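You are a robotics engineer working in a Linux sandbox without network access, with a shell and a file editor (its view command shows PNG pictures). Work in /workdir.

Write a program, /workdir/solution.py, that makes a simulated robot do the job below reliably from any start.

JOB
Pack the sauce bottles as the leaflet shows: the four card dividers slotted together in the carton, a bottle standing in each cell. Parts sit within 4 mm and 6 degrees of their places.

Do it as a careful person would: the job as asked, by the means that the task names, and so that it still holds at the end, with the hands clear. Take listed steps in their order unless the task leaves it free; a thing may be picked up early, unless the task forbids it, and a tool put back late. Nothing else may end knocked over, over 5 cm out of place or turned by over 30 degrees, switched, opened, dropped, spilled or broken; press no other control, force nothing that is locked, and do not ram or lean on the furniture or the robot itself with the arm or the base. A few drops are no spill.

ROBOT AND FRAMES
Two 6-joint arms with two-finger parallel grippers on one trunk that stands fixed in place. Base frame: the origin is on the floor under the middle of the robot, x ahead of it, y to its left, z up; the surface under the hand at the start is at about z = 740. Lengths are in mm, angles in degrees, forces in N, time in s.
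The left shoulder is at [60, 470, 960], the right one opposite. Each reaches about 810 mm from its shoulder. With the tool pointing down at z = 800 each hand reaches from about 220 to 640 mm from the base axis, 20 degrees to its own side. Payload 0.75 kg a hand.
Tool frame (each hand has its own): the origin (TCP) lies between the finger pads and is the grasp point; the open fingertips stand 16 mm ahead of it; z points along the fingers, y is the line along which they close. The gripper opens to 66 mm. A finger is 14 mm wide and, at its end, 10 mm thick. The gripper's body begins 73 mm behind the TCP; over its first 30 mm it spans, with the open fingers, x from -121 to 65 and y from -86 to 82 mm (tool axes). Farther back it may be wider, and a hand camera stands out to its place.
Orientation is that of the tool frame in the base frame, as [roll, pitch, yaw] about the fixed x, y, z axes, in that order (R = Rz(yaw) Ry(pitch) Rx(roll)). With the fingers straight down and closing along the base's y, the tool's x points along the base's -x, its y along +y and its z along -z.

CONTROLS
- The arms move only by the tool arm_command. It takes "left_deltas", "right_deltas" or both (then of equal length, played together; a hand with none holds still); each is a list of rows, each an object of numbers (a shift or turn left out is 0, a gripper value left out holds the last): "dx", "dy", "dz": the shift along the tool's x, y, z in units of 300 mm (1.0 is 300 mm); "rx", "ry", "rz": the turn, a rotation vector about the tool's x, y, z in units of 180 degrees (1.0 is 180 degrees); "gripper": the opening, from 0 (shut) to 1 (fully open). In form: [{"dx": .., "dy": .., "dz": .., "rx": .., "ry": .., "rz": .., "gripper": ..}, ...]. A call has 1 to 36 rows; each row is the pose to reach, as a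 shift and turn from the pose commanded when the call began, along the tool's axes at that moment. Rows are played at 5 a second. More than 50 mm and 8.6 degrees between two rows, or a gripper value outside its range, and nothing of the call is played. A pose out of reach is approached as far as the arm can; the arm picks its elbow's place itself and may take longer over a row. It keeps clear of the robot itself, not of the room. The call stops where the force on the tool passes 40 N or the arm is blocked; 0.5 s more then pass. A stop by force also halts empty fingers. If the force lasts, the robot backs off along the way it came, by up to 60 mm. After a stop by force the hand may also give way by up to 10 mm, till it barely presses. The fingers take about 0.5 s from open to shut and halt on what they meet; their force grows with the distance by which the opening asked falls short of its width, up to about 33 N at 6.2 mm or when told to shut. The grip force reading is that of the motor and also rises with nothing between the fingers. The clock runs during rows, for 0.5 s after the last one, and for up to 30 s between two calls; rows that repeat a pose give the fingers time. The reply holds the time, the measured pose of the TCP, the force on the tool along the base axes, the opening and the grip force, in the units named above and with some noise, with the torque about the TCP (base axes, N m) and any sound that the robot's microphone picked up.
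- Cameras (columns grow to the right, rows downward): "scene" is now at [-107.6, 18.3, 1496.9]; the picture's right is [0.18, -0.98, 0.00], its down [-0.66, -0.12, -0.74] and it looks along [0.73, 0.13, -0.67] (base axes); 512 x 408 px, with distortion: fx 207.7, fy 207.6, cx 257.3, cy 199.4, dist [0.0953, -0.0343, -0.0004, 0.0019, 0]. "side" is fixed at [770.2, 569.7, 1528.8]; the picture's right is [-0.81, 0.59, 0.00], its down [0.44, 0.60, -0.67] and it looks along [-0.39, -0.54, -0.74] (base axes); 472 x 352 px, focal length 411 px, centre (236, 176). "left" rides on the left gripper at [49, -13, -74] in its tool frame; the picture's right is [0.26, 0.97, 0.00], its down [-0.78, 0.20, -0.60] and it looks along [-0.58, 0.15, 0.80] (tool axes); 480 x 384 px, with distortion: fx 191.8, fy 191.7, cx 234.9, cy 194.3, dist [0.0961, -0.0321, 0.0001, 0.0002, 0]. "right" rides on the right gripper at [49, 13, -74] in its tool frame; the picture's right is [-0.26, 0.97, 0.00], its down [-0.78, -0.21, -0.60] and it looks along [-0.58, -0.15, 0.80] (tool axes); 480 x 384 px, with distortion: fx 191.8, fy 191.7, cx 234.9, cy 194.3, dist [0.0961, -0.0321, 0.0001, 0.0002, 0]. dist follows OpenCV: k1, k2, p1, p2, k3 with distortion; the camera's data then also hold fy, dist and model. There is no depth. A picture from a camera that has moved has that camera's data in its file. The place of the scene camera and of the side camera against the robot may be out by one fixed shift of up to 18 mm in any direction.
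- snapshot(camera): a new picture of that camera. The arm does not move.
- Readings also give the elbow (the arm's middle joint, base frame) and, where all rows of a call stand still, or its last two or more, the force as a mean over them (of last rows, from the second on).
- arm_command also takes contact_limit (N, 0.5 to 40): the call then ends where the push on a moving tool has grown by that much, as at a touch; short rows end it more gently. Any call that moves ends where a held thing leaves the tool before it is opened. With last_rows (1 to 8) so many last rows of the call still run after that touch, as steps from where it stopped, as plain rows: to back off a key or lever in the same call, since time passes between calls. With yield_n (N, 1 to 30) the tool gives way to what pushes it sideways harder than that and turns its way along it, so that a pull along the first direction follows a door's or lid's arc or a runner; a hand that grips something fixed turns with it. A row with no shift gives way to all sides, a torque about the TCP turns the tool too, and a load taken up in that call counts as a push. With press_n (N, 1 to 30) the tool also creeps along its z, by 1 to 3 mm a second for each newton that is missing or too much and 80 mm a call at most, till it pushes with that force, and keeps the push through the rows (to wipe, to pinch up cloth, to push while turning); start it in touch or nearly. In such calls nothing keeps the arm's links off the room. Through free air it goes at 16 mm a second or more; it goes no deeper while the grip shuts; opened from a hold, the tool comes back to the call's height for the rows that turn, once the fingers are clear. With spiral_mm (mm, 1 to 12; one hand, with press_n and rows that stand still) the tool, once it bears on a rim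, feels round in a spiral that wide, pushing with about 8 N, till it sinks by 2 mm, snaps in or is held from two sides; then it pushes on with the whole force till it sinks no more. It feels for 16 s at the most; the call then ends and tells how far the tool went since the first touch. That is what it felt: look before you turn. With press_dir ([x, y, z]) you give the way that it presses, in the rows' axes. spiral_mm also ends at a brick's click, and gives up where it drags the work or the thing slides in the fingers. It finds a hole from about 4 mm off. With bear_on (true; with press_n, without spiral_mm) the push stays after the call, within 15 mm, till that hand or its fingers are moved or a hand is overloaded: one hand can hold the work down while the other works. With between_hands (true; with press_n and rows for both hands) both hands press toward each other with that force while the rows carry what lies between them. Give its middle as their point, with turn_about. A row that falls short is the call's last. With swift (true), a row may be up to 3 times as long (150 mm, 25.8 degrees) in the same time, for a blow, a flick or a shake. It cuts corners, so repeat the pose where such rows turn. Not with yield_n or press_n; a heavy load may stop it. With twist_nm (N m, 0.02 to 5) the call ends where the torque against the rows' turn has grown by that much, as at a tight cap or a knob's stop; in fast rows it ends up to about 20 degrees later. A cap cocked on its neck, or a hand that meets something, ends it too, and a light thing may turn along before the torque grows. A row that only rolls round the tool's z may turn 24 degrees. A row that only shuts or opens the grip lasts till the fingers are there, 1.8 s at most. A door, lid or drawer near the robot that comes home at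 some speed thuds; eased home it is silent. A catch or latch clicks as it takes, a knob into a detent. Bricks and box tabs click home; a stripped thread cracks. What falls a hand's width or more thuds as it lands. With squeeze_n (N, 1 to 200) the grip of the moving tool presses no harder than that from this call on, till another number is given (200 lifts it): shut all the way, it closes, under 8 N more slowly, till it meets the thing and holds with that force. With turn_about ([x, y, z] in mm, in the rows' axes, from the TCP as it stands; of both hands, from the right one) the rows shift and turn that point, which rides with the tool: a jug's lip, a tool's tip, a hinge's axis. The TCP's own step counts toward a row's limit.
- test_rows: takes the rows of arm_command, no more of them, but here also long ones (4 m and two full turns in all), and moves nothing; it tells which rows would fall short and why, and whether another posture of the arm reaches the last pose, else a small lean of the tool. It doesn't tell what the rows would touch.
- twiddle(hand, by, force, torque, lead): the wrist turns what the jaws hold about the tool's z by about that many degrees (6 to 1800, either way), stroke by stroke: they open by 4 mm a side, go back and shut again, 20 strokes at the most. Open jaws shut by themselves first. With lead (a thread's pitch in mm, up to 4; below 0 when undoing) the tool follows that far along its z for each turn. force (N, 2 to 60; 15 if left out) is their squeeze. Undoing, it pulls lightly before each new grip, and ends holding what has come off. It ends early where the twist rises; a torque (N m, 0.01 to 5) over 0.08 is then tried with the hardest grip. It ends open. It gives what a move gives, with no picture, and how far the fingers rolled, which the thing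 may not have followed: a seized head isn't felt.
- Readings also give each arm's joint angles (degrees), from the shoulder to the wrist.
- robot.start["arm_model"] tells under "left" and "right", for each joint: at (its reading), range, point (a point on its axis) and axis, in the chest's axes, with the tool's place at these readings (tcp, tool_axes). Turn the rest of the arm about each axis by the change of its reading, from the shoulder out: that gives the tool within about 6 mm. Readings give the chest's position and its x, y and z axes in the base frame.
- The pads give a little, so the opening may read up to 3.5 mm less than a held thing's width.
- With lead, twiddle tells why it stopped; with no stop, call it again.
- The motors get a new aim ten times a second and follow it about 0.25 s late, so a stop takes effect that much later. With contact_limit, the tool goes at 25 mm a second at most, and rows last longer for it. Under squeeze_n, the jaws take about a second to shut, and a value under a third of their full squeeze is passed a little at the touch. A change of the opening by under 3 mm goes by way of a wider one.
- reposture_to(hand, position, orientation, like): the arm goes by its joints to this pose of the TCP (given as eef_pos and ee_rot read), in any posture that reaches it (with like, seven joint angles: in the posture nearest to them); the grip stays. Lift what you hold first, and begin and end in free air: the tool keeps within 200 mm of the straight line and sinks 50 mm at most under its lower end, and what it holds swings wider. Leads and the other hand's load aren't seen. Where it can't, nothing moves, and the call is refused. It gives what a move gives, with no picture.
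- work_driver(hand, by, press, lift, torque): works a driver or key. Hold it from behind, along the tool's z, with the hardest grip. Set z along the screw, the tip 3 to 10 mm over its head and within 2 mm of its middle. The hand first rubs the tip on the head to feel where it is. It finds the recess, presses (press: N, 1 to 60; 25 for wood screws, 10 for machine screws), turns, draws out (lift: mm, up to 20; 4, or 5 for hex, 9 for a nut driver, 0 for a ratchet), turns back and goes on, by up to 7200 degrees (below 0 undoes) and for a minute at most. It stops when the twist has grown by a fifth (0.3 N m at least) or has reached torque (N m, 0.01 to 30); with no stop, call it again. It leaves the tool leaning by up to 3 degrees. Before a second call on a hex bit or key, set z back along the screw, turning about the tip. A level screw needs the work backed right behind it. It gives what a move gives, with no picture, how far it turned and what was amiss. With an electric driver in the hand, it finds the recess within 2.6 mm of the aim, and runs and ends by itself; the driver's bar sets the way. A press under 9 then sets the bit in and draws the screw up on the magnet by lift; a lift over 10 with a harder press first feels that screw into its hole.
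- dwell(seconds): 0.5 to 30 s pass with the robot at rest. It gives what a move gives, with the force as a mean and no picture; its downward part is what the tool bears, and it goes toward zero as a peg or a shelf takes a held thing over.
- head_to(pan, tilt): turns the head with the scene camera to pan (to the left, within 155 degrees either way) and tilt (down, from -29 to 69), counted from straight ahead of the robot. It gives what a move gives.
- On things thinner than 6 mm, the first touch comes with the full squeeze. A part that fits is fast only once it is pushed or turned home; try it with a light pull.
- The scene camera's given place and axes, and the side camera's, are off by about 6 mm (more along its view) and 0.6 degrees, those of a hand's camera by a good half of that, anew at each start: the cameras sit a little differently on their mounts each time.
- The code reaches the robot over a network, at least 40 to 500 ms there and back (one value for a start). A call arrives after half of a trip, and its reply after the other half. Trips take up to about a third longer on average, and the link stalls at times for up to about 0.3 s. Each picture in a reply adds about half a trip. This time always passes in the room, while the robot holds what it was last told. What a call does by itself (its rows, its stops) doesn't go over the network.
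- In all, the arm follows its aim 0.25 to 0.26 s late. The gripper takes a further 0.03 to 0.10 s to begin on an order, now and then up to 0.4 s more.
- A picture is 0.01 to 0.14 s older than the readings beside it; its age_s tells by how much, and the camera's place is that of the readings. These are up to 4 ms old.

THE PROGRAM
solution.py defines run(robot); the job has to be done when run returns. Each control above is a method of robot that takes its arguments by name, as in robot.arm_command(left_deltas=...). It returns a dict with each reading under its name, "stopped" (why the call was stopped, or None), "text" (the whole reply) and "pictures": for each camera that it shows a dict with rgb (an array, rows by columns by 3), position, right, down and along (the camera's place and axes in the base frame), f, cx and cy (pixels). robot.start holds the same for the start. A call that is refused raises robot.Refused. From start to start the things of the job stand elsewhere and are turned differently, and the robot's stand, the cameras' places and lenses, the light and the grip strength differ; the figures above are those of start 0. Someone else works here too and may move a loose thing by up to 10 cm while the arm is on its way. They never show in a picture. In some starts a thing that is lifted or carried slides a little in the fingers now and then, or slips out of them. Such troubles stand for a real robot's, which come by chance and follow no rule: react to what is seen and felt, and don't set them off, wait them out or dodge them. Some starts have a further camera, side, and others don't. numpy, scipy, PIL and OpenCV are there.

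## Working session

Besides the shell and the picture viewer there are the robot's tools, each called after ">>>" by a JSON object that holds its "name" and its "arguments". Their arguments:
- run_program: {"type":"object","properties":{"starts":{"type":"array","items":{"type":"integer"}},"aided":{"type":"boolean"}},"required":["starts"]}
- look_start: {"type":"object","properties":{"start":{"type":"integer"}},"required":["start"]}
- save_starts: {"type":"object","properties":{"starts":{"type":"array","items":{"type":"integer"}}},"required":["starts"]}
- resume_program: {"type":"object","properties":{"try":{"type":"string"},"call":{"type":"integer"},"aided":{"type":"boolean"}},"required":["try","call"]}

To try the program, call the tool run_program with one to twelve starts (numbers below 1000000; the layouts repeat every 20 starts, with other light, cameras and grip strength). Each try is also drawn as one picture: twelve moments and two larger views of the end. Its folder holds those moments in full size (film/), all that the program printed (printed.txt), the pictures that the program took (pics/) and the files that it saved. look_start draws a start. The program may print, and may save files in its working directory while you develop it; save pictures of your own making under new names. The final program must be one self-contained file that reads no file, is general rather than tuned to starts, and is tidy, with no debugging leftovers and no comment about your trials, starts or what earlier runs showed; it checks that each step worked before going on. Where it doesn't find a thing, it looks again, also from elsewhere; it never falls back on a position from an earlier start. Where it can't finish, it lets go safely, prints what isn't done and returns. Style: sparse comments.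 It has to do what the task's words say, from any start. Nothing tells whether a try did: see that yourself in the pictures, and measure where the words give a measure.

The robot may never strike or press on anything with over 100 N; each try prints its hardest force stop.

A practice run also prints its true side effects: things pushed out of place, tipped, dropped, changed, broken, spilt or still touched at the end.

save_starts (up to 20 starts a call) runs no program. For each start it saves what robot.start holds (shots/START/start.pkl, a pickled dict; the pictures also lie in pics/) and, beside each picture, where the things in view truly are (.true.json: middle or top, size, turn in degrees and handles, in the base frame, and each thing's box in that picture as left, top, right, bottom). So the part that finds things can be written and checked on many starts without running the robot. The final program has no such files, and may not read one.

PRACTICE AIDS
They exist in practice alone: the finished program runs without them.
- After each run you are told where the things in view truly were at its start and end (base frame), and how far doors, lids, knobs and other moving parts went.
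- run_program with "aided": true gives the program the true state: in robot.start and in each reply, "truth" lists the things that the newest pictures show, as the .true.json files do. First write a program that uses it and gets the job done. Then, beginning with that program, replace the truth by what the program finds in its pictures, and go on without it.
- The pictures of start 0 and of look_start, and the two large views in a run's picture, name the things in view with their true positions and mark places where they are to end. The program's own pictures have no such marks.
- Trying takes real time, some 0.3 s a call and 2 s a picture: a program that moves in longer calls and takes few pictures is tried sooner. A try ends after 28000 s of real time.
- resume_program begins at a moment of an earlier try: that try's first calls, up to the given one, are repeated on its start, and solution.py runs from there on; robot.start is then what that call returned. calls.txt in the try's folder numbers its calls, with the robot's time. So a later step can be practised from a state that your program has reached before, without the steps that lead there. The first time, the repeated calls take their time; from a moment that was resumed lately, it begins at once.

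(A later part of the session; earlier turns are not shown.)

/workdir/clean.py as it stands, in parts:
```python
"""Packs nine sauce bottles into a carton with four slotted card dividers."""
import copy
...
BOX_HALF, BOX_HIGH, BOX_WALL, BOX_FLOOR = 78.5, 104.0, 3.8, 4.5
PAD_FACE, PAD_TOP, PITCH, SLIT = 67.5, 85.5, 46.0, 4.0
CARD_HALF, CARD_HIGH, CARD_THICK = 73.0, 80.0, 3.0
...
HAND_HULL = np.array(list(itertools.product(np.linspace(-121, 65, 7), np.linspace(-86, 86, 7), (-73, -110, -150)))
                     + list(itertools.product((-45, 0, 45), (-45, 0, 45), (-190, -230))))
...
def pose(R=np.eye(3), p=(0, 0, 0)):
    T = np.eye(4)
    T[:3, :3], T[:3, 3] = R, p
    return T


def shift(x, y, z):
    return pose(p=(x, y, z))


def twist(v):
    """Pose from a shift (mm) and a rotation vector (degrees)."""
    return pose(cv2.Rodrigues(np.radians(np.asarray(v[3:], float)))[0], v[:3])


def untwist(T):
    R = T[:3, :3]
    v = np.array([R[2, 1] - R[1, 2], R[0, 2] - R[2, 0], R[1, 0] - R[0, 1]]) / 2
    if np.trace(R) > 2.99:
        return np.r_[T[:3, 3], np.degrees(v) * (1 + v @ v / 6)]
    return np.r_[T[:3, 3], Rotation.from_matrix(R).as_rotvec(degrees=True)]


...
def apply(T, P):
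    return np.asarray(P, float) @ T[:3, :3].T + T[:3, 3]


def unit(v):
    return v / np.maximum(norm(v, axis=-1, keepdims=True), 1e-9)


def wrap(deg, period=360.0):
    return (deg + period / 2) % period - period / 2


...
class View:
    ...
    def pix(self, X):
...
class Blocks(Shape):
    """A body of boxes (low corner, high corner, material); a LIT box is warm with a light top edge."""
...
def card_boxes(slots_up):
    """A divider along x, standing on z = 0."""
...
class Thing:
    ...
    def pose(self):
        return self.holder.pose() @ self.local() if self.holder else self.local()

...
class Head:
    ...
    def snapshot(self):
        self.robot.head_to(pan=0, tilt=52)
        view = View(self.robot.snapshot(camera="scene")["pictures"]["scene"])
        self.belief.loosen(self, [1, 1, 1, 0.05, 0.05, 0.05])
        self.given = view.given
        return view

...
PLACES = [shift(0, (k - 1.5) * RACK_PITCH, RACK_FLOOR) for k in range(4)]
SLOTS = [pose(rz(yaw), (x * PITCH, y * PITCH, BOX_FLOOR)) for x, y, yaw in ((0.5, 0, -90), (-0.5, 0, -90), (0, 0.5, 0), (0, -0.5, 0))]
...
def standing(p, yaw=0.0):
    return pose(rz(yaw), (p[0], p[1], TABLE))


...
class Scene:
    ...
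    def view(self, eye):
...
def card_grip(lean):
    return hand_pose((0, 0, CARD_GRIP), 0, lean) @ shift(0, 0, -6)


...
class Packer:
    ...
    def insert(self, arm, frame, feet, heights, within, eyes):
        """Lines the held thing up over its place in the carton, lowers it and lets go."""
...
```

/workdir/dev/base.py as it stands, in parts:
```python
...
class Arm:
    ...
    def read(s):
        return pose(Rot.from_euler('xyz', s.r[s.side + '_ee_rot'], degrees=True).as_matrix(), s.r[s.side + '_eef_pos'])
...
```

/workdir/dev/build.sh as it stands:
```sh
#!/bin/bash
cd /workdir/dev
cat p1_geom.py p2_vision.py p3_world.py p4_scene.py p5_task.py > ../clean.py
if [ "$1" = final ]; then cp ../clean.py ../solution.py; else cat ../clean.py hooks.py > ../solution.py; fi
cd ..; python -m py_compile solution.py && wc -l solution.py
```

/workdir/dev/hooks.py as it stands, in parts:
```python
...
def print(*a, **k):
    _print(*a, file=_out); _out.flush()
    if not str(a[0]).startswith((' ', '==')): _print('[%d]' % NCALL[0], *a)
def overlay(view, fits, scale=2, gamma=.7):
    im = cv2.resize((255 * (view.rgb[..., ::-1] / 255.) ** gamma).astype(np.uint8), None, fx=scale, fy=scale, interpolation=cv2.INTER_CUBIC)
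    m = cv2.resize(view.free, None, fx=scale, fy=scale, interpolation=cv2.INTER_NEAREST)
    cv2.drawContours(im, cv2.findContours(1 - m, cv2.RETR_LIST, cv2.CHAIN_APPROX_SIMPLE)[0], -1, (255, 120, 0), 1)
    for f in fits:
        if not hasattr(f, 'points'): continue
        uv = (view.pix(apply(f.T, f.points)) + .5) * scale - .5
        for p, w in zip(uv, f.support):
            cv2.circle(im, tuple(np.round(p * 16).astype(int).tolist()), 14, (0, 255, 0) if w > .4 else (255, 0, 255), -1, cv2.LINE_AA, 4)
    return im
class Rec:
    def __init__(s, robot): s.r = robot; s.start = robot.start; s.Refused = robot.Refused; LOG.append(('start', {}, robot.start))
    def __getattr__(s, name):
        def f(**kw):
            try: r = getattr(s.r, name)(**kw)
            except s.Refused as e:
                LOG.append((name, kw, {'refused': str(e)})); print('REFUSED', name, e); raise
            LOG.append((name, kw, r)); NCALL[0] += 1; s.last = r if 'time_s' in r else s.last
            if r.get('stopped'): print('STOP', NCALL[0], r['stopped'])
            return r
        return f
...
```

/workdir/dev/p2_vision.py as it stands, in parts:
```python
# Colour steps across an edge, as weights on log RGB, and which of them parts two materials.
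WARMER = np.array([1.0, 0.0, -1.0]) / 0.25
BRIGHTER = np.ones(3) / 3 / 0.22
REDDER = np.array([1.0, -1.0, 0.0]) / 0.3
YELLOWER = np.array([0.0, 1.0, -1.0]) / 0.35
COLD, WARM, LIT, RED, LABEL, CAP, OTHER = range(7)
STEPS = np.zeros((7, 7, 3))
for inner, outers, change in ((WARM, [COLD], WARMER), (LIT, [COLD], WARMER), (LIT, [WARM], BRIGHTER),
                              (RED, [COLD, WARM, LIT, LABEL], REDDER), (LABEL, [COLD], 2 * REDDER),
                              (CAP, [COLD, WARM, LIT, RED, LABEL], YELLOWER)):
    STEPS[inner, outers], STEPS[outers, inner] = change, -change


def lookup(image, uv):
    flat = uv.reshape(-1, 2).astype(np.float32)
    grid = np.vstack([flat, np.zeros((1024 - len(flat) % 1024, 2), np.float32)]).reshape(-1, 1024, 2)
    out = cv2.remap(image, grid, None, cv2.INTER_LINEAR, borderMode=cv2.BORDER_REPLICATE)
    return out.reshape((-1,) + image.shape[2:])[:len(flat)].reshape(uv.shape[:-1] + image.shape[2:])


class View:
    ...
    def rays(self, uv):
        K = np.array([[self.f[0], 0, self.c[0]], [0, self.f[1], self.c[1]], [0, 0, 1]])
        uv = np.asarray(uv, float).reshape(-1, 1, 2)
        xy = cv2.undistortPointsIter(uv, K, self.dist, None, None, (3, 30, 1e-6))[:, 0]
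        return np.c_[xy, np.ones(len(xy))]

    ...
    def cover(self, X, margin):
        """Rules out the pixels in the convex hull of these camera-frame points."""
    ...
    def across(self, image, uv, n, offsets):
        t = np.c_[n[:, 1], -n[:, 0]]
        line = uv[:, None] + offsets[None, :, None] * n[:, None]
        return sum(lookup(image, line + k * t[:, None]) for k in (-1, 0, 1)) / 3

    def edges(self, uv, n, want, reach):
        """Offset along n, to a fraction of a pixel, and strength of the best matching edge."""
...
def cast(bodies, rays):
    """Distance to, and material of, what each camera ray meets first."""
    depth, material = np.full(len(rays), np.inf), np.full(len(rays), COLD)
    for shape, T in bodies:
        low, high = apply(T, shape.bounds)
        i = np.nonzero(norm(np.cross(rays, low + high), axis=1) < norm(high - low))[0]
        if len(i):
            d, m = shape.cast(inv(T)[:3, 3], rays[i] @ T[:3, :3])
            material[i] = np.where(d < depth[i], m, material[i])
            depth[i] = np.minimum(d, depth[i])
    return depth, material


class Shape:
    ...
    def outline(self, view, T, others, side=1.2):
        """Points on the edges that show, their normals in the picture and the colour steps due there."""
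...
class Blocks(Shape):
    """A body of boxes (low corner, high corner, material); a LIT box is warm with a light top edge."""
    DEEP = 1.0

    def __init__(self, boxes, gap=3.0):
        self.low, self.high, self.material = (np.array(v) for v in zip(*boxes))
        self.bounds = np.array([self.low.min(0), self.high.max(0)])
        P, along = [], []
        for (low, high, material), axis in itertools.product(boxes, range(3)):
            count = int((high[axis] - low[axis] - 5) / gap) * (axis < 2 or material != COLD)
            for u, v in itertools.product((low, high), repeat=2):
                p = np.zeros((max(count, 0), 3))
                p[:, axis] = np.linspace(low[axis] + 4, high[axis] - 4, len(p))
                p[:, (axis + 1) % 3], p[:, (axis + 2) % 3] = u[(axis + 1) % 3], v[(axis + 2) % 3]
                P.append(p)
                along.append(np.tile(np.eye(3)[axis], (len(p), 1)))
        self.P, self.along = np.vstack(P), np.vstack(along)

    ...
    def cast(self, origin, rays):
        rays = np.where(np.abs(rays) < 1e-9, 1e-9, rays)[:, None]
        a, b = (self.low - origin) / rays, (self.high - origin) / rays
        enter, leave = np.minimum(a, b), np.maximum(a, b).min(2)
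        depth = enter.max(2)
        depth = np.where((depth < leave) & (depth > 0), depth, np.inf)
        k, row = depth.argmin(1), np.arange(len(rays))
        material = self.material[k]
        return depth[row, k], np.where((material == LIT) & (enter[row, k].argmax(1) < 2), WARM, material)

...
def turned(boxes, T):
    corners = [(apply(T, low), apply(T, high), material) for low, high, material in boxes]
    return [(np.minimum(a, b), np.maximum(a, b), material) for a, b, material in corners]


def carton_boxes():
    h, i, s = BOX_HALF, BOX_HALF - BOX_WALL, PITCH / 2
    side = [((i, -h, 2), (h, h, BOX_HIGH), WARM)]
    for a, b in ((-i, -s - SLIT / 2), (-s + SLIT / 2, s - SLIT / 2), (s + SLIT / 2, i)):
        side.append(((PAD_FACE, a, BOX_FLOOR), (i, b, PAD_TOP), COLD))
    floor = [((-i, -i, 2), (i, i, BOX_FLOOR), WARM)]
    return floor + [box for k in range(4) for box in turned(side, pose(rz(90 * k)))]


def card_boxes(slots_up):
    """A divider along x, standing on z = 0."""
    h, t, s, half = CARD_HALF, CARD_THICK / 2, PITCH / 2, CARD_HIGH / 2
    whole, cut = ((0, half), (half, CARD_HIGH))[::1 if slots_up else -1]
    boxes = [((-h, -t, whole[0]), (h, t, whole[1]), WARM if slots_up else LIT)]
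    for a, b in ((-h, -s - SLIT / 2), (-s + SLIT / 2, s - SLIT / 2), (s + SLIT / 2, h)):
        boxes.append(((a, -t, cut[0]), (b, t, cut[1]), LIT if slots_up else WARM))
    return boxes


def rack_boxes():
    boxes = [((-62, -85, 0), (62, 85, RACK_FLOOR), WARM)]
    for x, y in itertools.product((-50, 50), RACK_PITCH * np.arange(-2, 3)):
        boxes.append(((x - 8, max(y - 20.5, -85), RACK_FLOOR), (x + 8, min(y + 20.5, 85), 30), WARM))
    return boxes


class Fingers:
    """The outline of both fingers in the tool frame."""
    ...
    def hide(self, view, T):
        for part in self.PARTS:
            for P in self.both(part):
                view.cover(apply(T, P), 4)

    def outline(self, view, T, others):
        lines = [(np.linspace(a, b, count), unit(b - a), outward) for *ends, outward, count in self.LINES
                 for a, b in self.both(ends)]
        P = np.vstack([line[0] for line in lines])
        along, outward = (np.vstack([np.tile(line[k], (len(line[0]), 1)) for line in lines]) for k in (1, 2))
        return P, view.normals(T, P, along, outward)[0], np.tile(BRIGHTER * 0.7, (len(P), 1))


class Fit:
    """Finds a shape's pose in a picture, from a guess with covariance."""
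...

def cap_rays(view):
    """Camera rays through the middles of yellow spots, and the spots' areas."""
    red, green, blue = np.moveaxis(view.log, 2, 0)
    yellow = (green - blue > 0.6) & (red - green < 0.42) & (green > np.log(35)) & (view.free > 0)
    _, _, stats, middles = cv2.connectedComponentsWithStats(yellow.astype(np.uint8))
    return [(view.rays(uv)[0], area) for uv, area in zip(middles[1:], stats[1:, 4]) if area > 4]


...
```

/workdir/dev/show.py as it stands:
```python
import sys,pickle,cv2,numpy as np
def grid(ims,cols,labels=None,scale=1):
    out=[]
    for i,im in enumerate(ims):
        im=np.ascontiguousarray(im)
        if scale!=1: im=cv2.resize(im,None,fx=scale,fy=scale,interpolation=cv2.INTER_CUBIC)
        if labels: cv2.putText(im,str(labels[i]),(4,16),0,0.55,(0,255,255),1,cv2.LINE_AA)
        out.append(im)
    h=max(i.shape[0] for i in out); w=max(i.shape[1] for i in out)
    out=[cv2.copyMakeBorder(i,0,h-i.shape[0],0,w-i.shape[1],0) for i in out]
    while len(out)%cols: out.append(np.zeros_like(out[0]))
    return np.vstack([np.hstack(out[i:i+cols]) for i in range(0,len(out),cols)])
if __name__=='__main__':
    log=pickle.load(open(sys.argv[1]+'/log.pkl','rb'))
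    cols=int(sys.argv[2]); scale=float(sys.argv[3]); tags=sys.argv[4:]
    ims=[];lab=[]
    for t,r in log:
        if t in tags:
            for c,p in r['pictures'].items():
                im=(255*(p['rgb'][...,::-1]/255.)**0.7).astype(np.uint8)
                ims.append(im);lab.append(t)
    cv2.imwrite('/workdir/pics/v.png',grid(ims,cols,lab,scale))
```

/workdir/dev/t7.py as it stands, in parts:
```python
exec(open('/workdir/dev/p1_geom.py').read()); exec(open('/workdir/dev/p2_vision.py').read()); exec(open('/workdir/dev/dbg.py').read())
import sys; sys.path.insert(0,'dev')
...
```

```bash
cd /workdir; cat > dev/lib.py <<'E'
import os, sys, pickle
sys.path.insert(0,'/workdir/dev')
from show import grid
exec(open('/workdir/clean.py').read())
_h=open('/workdir/dev/hooks.py').read(); exec(_h[_h.index('def overlay'):_h.index('class Rec')])
np.set_printoptions(precision=2, suppress=True, linewidth=170)
def load(run):
    return [l for l in pickle.load(open('/workdir/runs/%s/log.pkl'%run,'rb')) if 'refused' not in l[2]]
def pic(log,n):
    return log[n][2]['pictures'][log[n][1]['camera']]
def big(rgb,s=3,gamma=.7):
    return cv2.resize((255*(rgb[...,::-1]/255.)**gamma).astype(np.uint8),None,fx=s,fy=s,interpolation=cv2.INTER_CUBIC)
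def mount(side,v=np.zeros(6)):
    k=1 if side=='left' else -1
    return pose(Rotation.from_euler("xyz", [-36.67, 0, 90 - 14.85 * k], degrees=True).as_matrix(),[48.6, -12.9 * k, -73.9])@twist(v)
def dots(im,view,X,s,col=(0,255,0)):
    for p in (view.pix(X[X[:,2]>5])+.5)*s-.5: cv2.circle(im,tuple(np.round(np.clip(p,-1e4,1e4)*16).astype(int).tolist()),12,col,-1,cv2.LINE_AA,4)
E
cat > dev/t9.py <<'E'
exec(open('/workdir/dev/lib.py').read())
log=load('007_start6'); M=mount('left',[-1.19,2.76,-3.55,.03,-.11,0]); ims=[]
for n,up in ((19,1),(46,1),(76,0)):
    v=View(pic(log,n)); im=big(v.rgb,5); S=Blocks(card_boxes(up))
    im2=im.copy(); dots(im2,v,apply(inv(M)@inv(card_grip(20)),S.P),5)
    ims+= [im[:900,1050:1850],im2[:900,1050:1850]]
cv2.imwrite('pics/v.png',cv2.resize(grid([ims[i] for i in (0,2,4,1,3,5)],3),None,fx=.75,fy=.75,interpolation=cv2.INTER_AREA))
E
python dev/t9.py
```

```text
(no output)
```

View /workdir/pics/v.png

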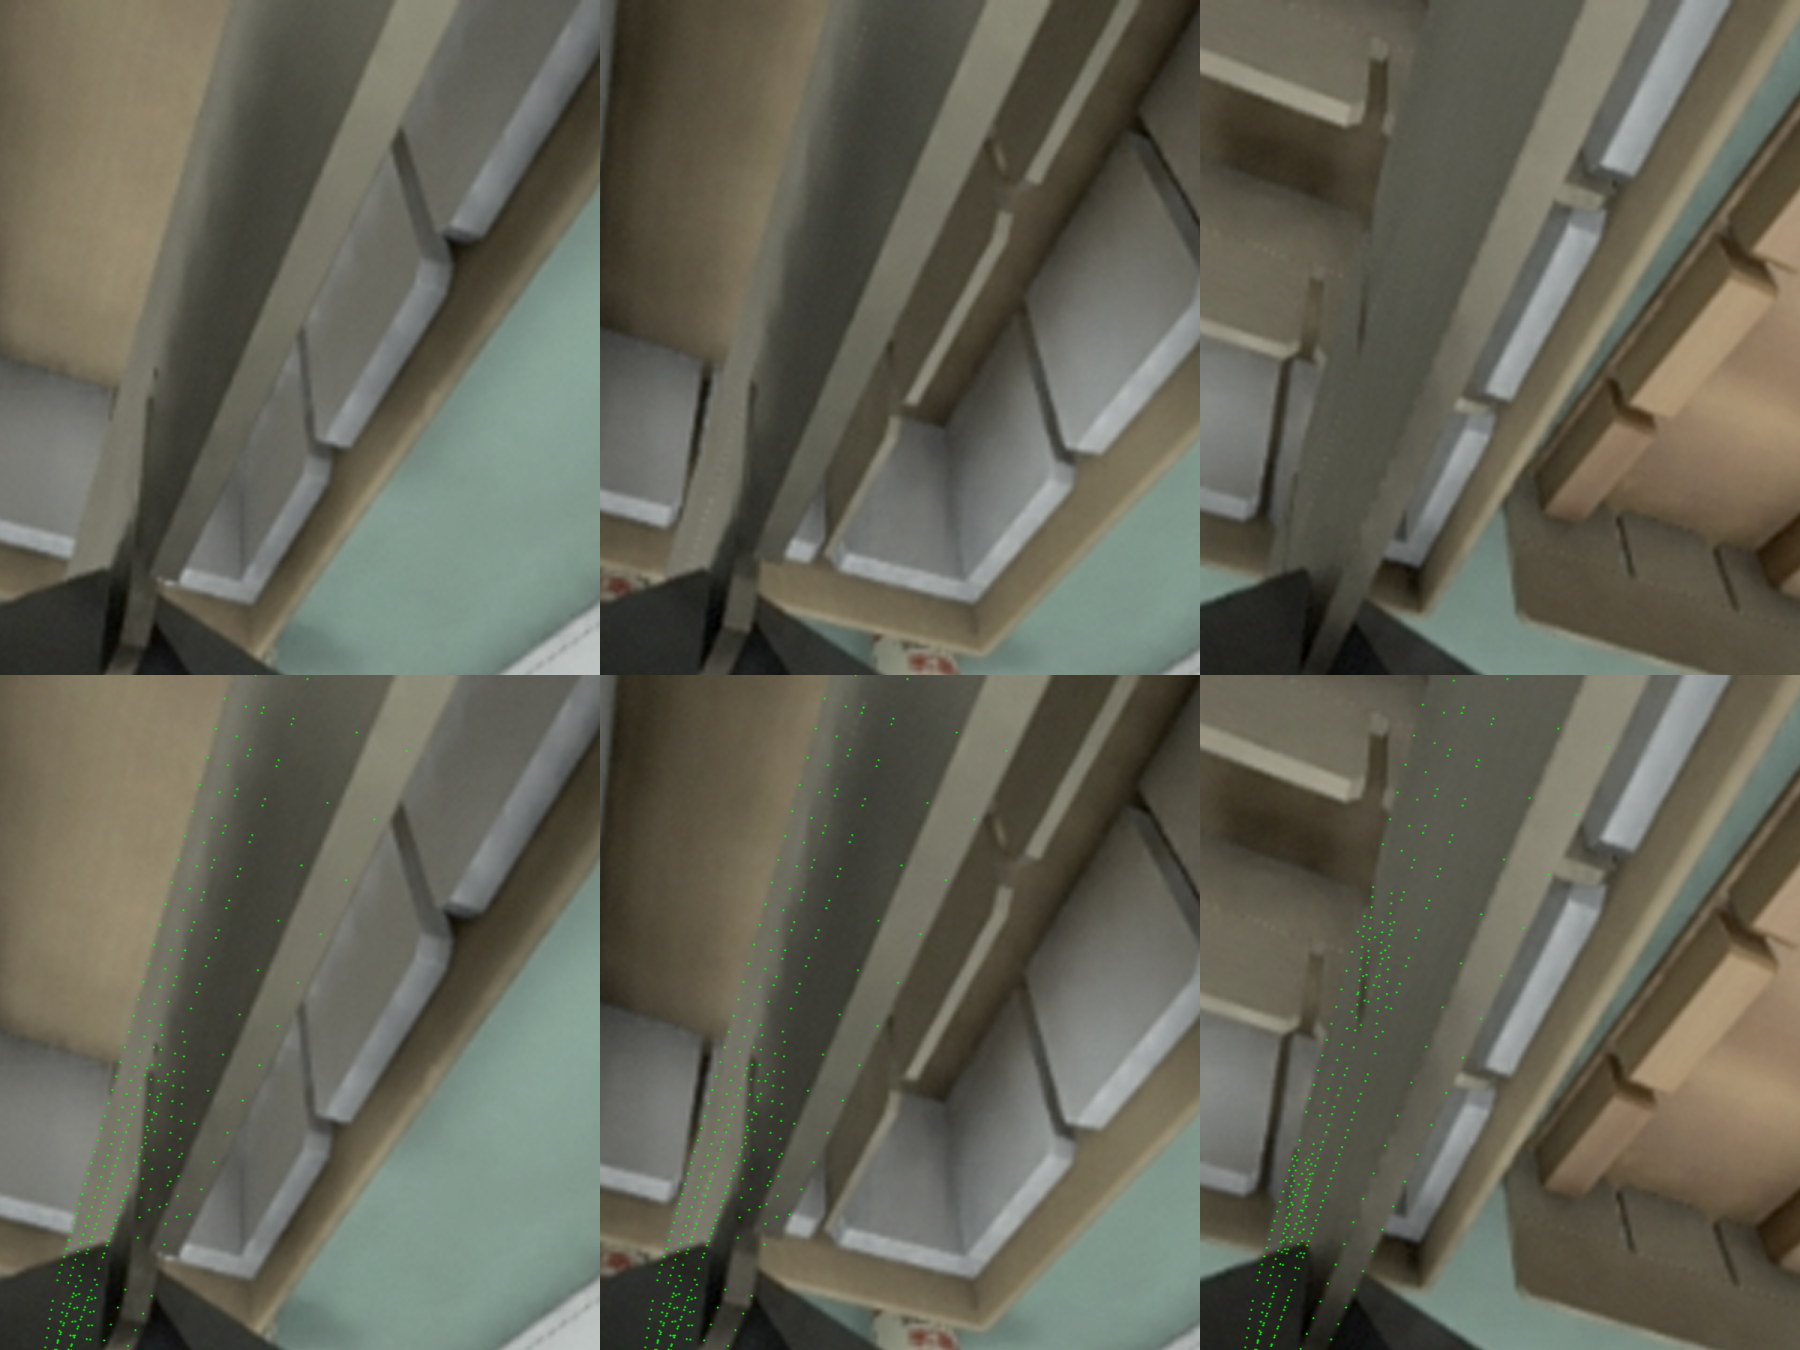

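```bash
cd /workdir; cat > dev/t9.py <<'E'
exec(open('/workdir/dev/lib.py').read())
log=load('007_start6'); ims=[];ov=[]
for n in (21,31,48,75):
    v=View(pic(log,n)); im=big(v.rgb,4)[:700,500:1300]
    ims.append(im); ov.append(cv2.resize(cv2.imread('runs/007_start6/o%03d_right.jpg'%n),None,fx=2,fy=2,interpolation=cv2.INTER_CUBIC)[:700,500:1300])
cv2.imwrite('pics/v.png',cv2.resize(grid(ims+ov,4),None,fx=.6,fy=.6,interpolation=cv2.INTER_AREA))
E
python dev/t9.py
```

```text
(no output)
```

View /workdir/pics/v.png

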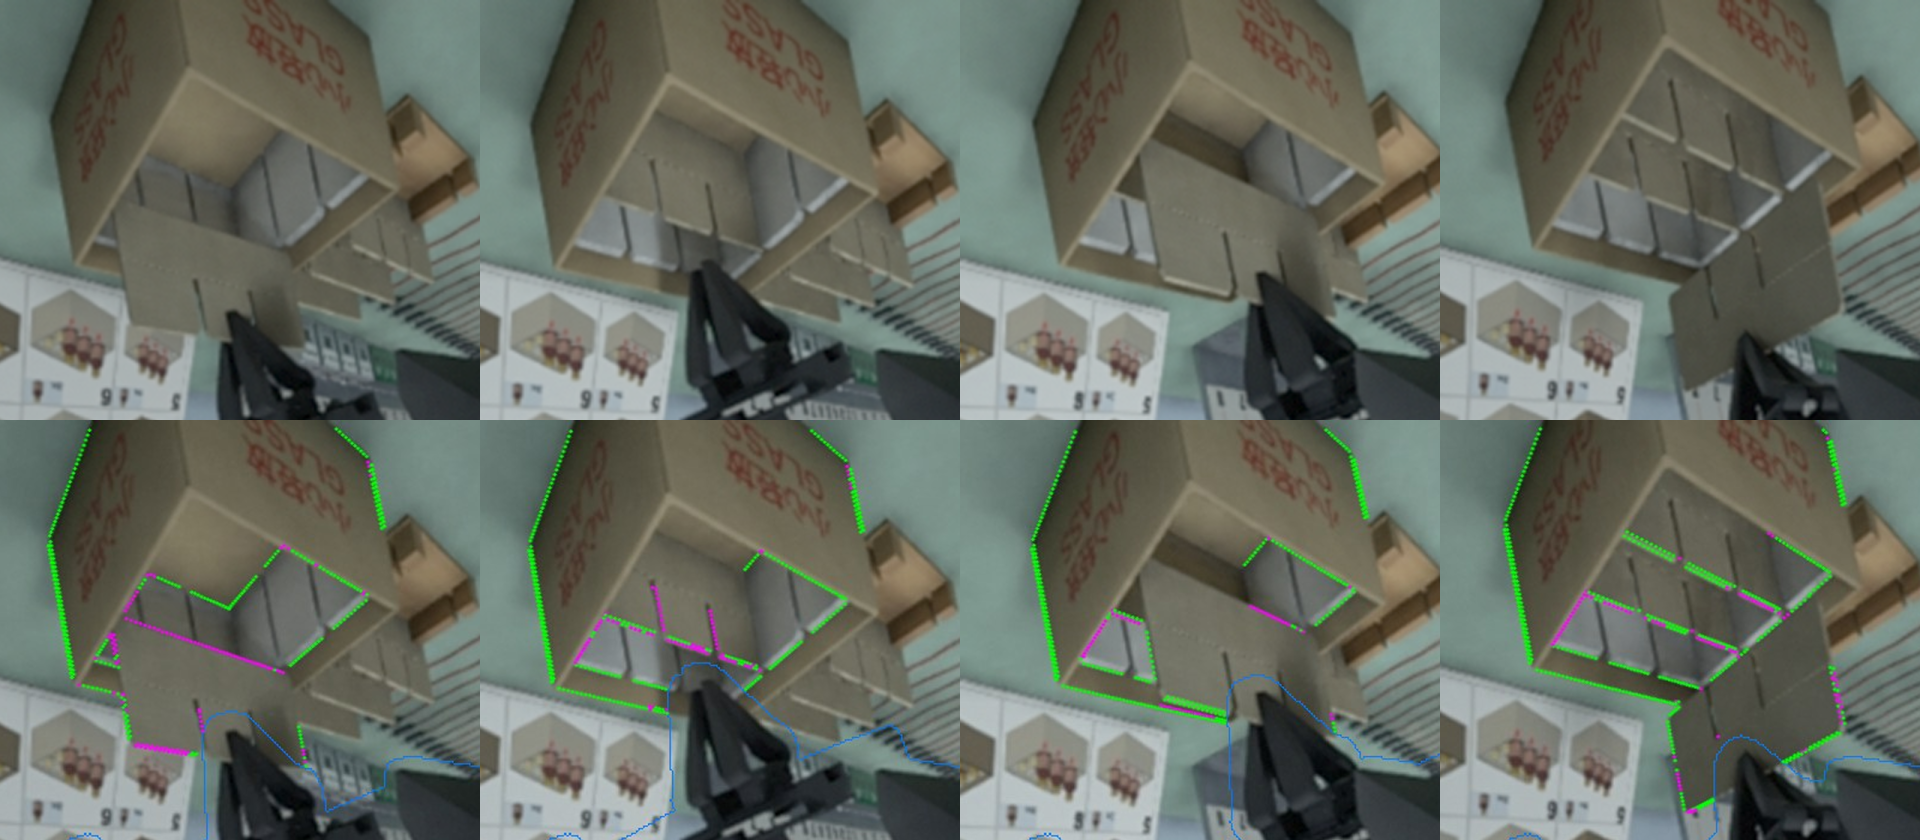

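```bash
cd /workdir; cat > dev/t9.py <<'E'
exec(open('/workdir/dev/lib.py').read())
log=load('007_start6'); ims=[]
for n in (21,31,48,75):
    v=View(pic(log,n)); L=v.log[:175,125:325]
    for w,lo,hi in (((1,0,-1),-.2,.6),((1,-1,0),-.2,.25)):
        a=(L@np.array(w)-lo)/(hi-lo); ims.append(cv2.resize(cv2.applyColorMap((np.clip(a,0,1)*255).astype(np.uint8),cv2.COLORMAP_TURBO),None,fx=2.2,fy=2.2,interpolation=cv2.INTER_CUBIC))
cv2.imwrite('pics/v.png',grid(ims[::2]+ims[1::2],4))
v=View(pic(log,21))
for name,(x,y) in dict(card=(160,260),pad=(260,185),padshade=(190,195),floor=(200,130),wall=(130,80),inwall=(330,225),table=(30,60),rack=(430,150),rackcard=(380,265),leaflet=(100,300)).items():
    c=v.log[int(y/2.4)-1:int(y/2.4)+2,125+int(x/2.4)-1:125+int(x/2.4)+2].mean((0,1)); print(name,'lum %.2f r-b %.2f r-g %.2f'%(c.mean(),c[0]-c[2],c[0]-c[1]))
E
python dev/t9.py
```

```text
card lum 4.29 r-b 0.18 r-g 0.01
pad lum 4.25 r-b 0.01 r-g -0.05
padshade lum 3.72 r-b 0.16 r-g 0.00
floor lum 4.45 r-b 0.36 r-g 0.08
wall lum 3.77 r-b 0.40 r-g 0.14
inwall lum 3.97 r-b 0.37 r-g 0.06
table lum 4.29 r-b -0.17 r-g -0.25
rack lum 4.55 r-b 0.52 r-g 0.18
rackcard lum 4.13 r-b 0.19 r-g 0.00
leaflet lum 4.98 r-b -0.06 r-g -0.06
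```

View /workdir/pics/v.png

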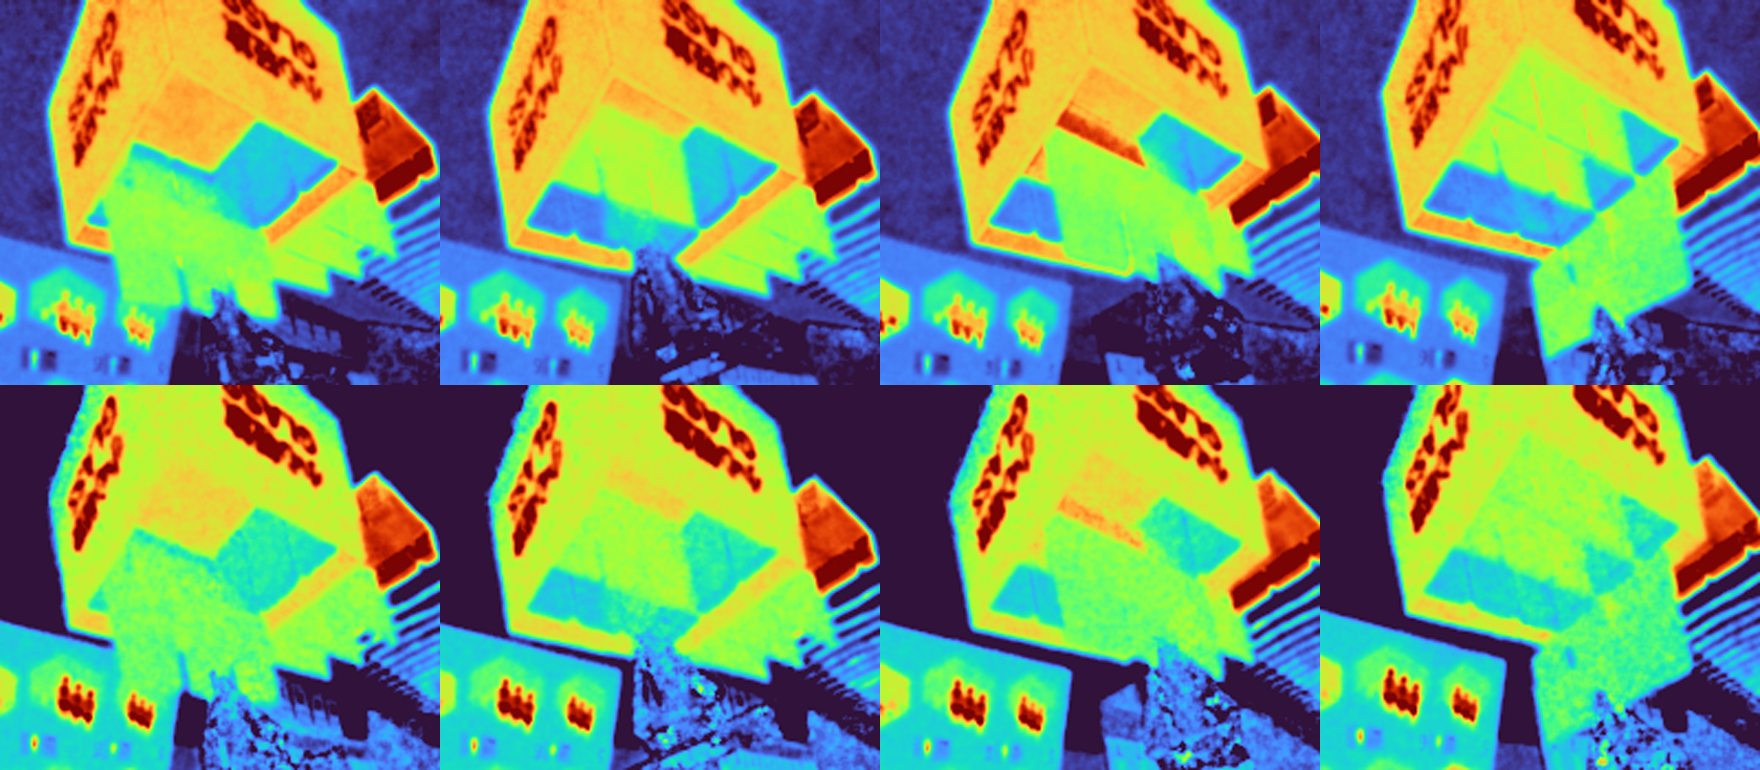

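```bash
cd /workdir; python - <<'E'
p='/workdir/dev/p2_vision.py'; s=open(p).read()
a=s.index("WARMER = "); b=s.index("def lookup")
s=s[:a]+'''WARMER = np.array([1.0, 0.0, -1.0])
BRIGHTER = np.ones(3) / 3 / 0.22
REDDER = np.array([1.0, -1.0, 0.0]) / 0.3
YELLOWER = np.array([0.0, 1.0, -1.0]) / 0.35
ROOM, PAD, CARD, LIT, KRAFT, WOOD, RED, LABEL, CAP = range(9)
STEPS = np.zeros((9, 9, 3))
for inner, outers, change in (
        (CARD, [ROOM], WARMER / 0.2), (CARD, [PAD], WARMER / 0.13), (LIT, [ROOM], WARMER / 0.2), (LIT, [PAD], WARMER / 0.13),
        (LIT, [CARD, KRAFT], BRIGHTER), (KRAFT, [ROOM, PAD], WARMER / 0.25), (KRAFT, [CARD], WARMER / 0.13),
        (WOOD, [ROOM], WARMER / 0.25), (WOOD, [CARD, LIT], WARMER / 0.2), (LABEL, [ROOM], 2 * REDDER),
        (RED, [ROOM, PAD, CARD, LIT, KRAFT, WOOD, LABEL], REDDER),
        (CAP, [ROOM, PAD, CARD, LIT, KRAFT, WOOD, RED, LABEL], YELLOWER)):
    STEPS[inner, outers], STEPS[outers, inner] = change, -change


'''+s[b:]
s=s.replace("np.full(len(rays), COLD)","np.full(len(rays), ROOM)").replace("material != COLD","material != PAD").replace("PAD_TOP), COLD)","PAD_TOP), PAD)")
s=s.replace("a LIT box is warm with a light top edge","a LIT box is card with a light top edge").replace("< 2), WARM, material)","< 2), CARD, material)")
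s=s.replace("BOX_HIGH), WARM)","BOX_HIGH), KRAFT)").replace("BOX_FLOOR), WARM)","BOX_FLOOR), KRAFT)").replace("WARM if slots_up else LIT","CARD if slots_up else LIT").replace("LIT if slots_up else WARM","LIT if slots_up else CARD")
s=s.replace("RACK_FLOOR), WARM)","RACK_FLOOR), WOOD)").replace("30), WARM)","30), WOOD)").replace("\n\n\n\n\ndef cap_rays","\n\n\ndef cap_rays")
open(p,'w').write(s)
E
grep -n "WARM\b\|COLD" dev/p*.py; dev/build.sh
cat > dev/t10.py <<'E'
exec(open('/workdir/dev/lib.py').read())
log=load('007_start6'); ims=[]
rng=np.random.default_rng(1)
for n,seated,slot in ((18,[],0),(21,[],0),(31,[],0),(45,[0],1),(48,[0],1),(62,[0],1),(75,[0,1],2),(78,[0,1],2)):
    v=View(pic(log,n)); tr=log[n][2]['truth']; M=mount('right',[3.45,-3,-.87,0,.4,.3]); cam=v.given@inv(mount('right'))@M
    Fingers(66).hide(v,inv(M))
    b=[t for t in tr if 'carton' in t['name']][0]; B=standing(b['centre'],wrap(b['yaw'],90))
    cs=[t for t in tr if t['name']=='card divider']; c=max([t for t in cs if norm(np.subtract(t['centre'],b['centre'])[:2])<60],key=lambda t:t['centre'][2]-.01*t['centre'][0])
    C=pose((B@SLOTS[slot])[:3,:3],np.subtract(c['centre'],[0,0,40]))
    r=[t for t in tr if 'holder' in t['name']]; RK=standing([402,209],-82)
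    rack=Blocks(rack_boxes()+[x for k in range(slot+1,4) for x in turned(card_boxes(k<2),PLACES[k])])
    box=Blocks(carton_boxes()+[x for k in seated for x in turned(card_boxes(k<2),SLOTS[k])]); card=Blocks(card_boxes(slot<2))
    for it in range(2):
        f=Fit(v,box,inv(cam)@B,np.diag([8,8,8,1.5,1.5,1.5])**2,[(card,inv(cam)@C),(rack,inv(cam)@RK)]); cam=B@inv(f.T)
    H=C@card_grip(20) if c['centre'][2]>800 else shift(0,0,60)@C@card_grip(20)
    Fingers(2).hide(v,inv(cam)@H); v.cover(apply(inv(cam)@H,HAND_HULL),2)
    res=[]
    for k in range(5):
        d=rng.normal(size=6)*[2.5,.2,2.5,.1,2.5,.1]; Pv=shift(0,0,72)
        Ad=np.eye(6); Ad[0,4]=-72*np.pi/180; Ad[1,3]=72*np.pi/180
        g=Fit(v,card,inv(cam)@C@Pv@twist(d)@inv(Pv),Ad@np.diag([3,.5,3,.3,3,.3])**2@Ad.T,[(box,f.T),(rack,inv(cam)@RK)])
        res.append(np.r_[g.score,g.count,untwist(inv(C@shift(0,0,40))@cam@g.T@shift(0,0,40))])
    print(n,'box %.2f'%f.score,'card',np.mean(res,0),'sd',np.std(res,0)[2:],'tilt',c['tilt'])
    ims.append(overlay(v,[f,g],3)[:520,380:980])
cv2.imwrite('pics/v.png',cv2.resize(grid(ims,4),None,fx=.8,fy=.8,interpolation=cv2.INTER_AREA))
E
python dev/t10.py
```

```text
1486 solution.py
18 box 0.90 card [  0.43 147.2    0.88  -0.02   1.75  -0.09   0.31   0.04] sd [0.08 0.12 0.07 0.07 0.13 0.05] tilt 1
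21 box 0.89 card [  0.36 139.4    0.59  -0.21   1.59   0.01   0.61   0.07] sd [0.14 0.14 0.2  0.1  0.25 0.04] tilt 0
31 box 0.73 card [  0.46 124.2    0.55   0.01   0.41  -0.1   -0.61  -0.05] sd [1.64 0.14 0.15 0.06 0.18 0.08] tilt 0
45 box 0.84 card [ 0.87 76.8   1.29 -0.16  2.42 -0.12 -1.01  0.16] sd [0.13 0.1  0.1  0.04 0.08 0.08] tilt 0
48 box 0.84 card [ 0.63 68.2  -1.69 -0.08  0.15  0.04  0.88 -0.01] sd [0.66 0.15 2.43 0.12 2.44 0.07] tilt 2
62 box 0.70 card [ 0.77 77.4   0.28  0.13  0.71 -0.02 -0.64  0.08] sd [2.74 0.08 0.14 0.07 0.12 0.06] tilt 0
75 box 0.84 card [  0.7  172.4   -1.    -0.06   1.71   0.09   0.6    0.05] sd [0.18 0.24 0.17 0.13 0.09 0.07] tilt 179
78 box 0.83 card [  0.59 142.4   -0.68  -0.17   2.34  -0.06  -0.16  -0.15] sd [0.13 0.12 0.17 0.05 0.07 0.08] tilt 179
```

View /workdir/pics/v.png

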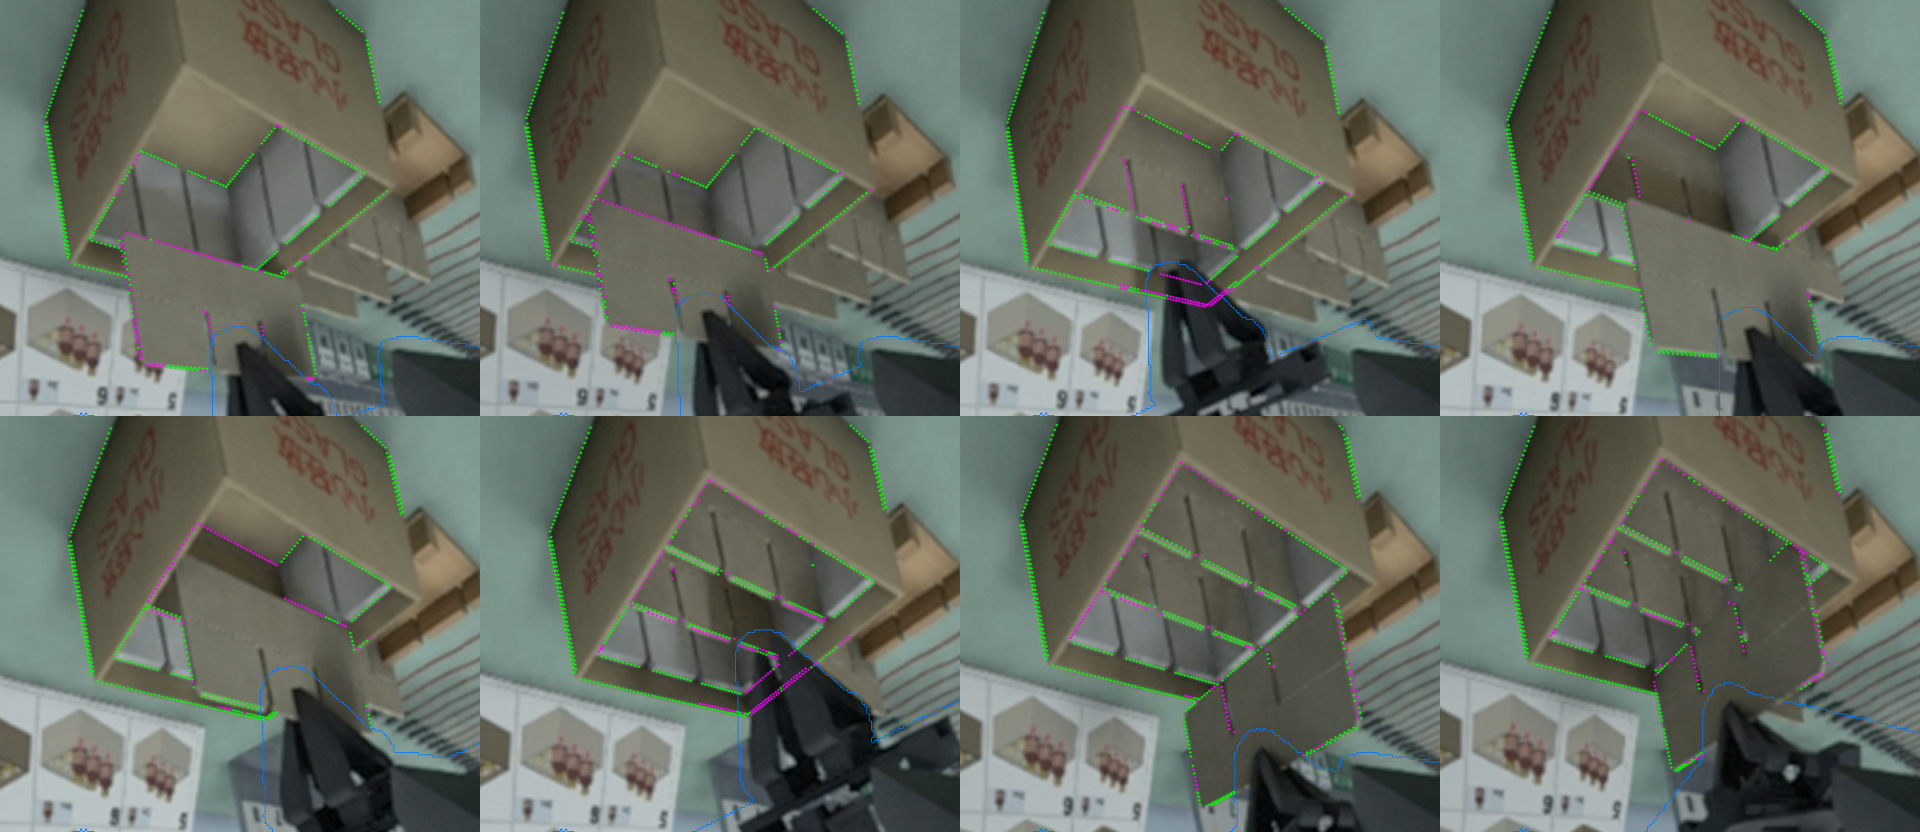

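```bash
cd /workdir; python - <<'E'
p='/workdir/dev/p2_vision.py'; s=open(p).read()
s=s.replace("ROOM, PAD, CARD, LIT, KRAFT, WOOD, RED, LABEL, CAP = range(9)\nSTEPS = np.zeros((9, 9, 3))","ROOM, PAD, CARD, LIT, GROOVE, KRAFT, WOOD, RED, LABEL, CAP = range(10)\nSTEPS = np.zeros((10, 10, 3))")
s=s.replace("(LIT, [CARD, KRAFT], BRIGHTER),","(LIT, [CARD, KRAFT], BRIGHTER), (GROOVE, [PAD, CARD, LIT], -BRIGHTER),\n       ")
s=s.replace("* (axis < 2 or material != PAD)","* (material != GROOVE)")
s=s.replace('''        side.append(((PAD_FACE, a, BOX_FLOOR), (i, b, PAD_TOP), PAD))
''','''        side.append(((PAD_FACE, a, BOX_FLOOR), (i, b, PAD_TOP), PAD))
    side += [((PAD_FACE, y - SLIT / 2, BOX_FLOOR), (i, y + SLIT / 2, PAD_TOP - 3), GROOVE) for y in (-s, s)]
''')
s=s.replace('''LIT if slots_up else CARD))
    return boxes''','''LIT if slots_up else CARD))
    return boxes + [((x - SLIT / 2, -t, max(cut[0], 2)), (x + SLIT / 2, t, min(cut[1], CARD_HIGH - 2)), GROOVE) for x in (-s, s)]''')
open(p,'w').write(s)
p='/workdir/dev/t10.py'; s=open(p).read()
s=s.replace("rng=np","""STAT={}
def stat(f):
    global STEPS
    keep=STEPS.copy(); P,n,want,uv,J=f.outline()
    lv=(f.view.across(f.view.log,uv,n,np.array([-1.5,1.5]))*want[:,None]).sum(2)
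    off,st=f.view.edges(uv,n,want,2)
    eye=inv(f.T)[:3,3]; X=apply(f.T,P); bodies=[(f.shape,f.T)]+list(f.others)
    a=cast(bodies,unit(f.view.rays(uv+1.2*n)))[1]; b=cast(bodies,unit(f.view.rays(uv-1.2*n)))[1]
    for i in range(len(P)): STAT.setdefault((min(a[i],b[i]),max(a[i],b[i])),[]).append((lv[i,1]-lv[i,0],off[i]*np.sign(a[i]-b[i]),st[i]))
rng=np""")
s=s.replace("    print(n,'box","    stat(f); stat(g)\n    print(n,'box")
s+='''
N='ROOM PAD CARD LIT GROOVE KRAFT WOOD'.split()
for k,v in sorted(STAT.items()):
    v=np.array(v)
    if len(v)>15: print(N[k[0]],N[k[1]],len(v),np.percentile(v[:,0],[20,50,80]),'off',np.percentile(v[:,1],[20,50,80]),'st %.2f'%v[:,2].mean())
'''
open(p,'w').write(s)
E
dev/build.sh; python dev/t10.py
```

```text
1488 solution.py
18 box 0.91 card [  0.57 159.     0.3   -0.03   1.53  -0.05   0.26   0.01] sd [0.07 0.11 0.09 0.08 0.14 0.05] tilt 1
21 box 0.89 card [  0.47 150.6    0.47  -0.23   1.76   0.01   0.36   0.06] sd [0.13 0.13 0.14 0.1  0.23 0.04] tilt 0
31 box 0.75 card [  0.68 145.8   -0.46   0.05   0.48  -0.07  -0.7   -0.09] sd [0.15 0.13 0.14 0.06 0.22 0.08] tilt 0
45 box 0.85 card [ 0.9  96.4   1.4  -0.19  2.1  -0.08 -0.92  0.12] sd [0.14 0.1  0.1  0.04 0.1  0.09] tilt 0
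48 box 0.84 card [ 0.75 86.   -2.13 -0.03  1.94  0.09  2.34 -0.01] sd [0.47 0.14 1.5  0.08 1.81 0.08] tilt 2
62 box 0.73 card [  0.85 121.2   -0.32   0.09   0.79  -0.02  -0.53   0.13] sd [0.21 0.15 0.21 0.07 0.1  0.06] tilt 0
75 box 0.82 card [  0.76 203.    -0.07  -0.1    1.34   0.09   0.43   0.02] sd [0.18 0.24 0.17 0.13 0.1  0.07] tilt 179
78 box 0.86 card [  0.68 165.6   -0.07  -0.13   1.94  -0.06  -0.33  -0.08] sd [0.13 0.12 0.15 0.05 0.08 0.08] tilt 179
ROOM CARD 350 [0.55 0.88 1.16] off [-0.95 -0.13  0.43] st 0.81
ROOM KRAFT 1626 [1.06 1.19 1.35] off [-0.52  0.11  0.35] st 1.00
PAD CARD 357 [0.33 0.92 1.18] off [-1.   -0.1   0.26] st 0.73
PAD LIT 152 [0.56 0.97 1.25] off [-0.55  1.16  1.59] st 0.85
PAD GROOVE 634 [0.82 1.2  1.71] off [-0.51 -0.21  0.07] st 0.96
PAD KRAFT 720 [0.73 0.9  1.04] off [-0.12  0.08  0.4 ] st 0.91
CARD LIT 307 [0.87 1.47 2.01] off [-0.54 -0.15  0.21] st 0.97
CARD GROOVE 547 [0.26 1.03 1.59] off [-0.39 -0.1   0.17] st 0.89
CARD KRAFT 498 [0.21 0.45 0.75] off [0.  0.3 0.9] st 0.49
CARD WOOD 27 [0.73 1.07 1.79] off [0.04 0.71 1.68] st 0.93
LIT GROOVE 20 [0.35 0.96 1.98] off [0.15 0.54 0.84] st 0.89
LIT KRAFT 23 [0.59 2.45 2.65] off [0.14 0.51 1.59] st 0.94
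```

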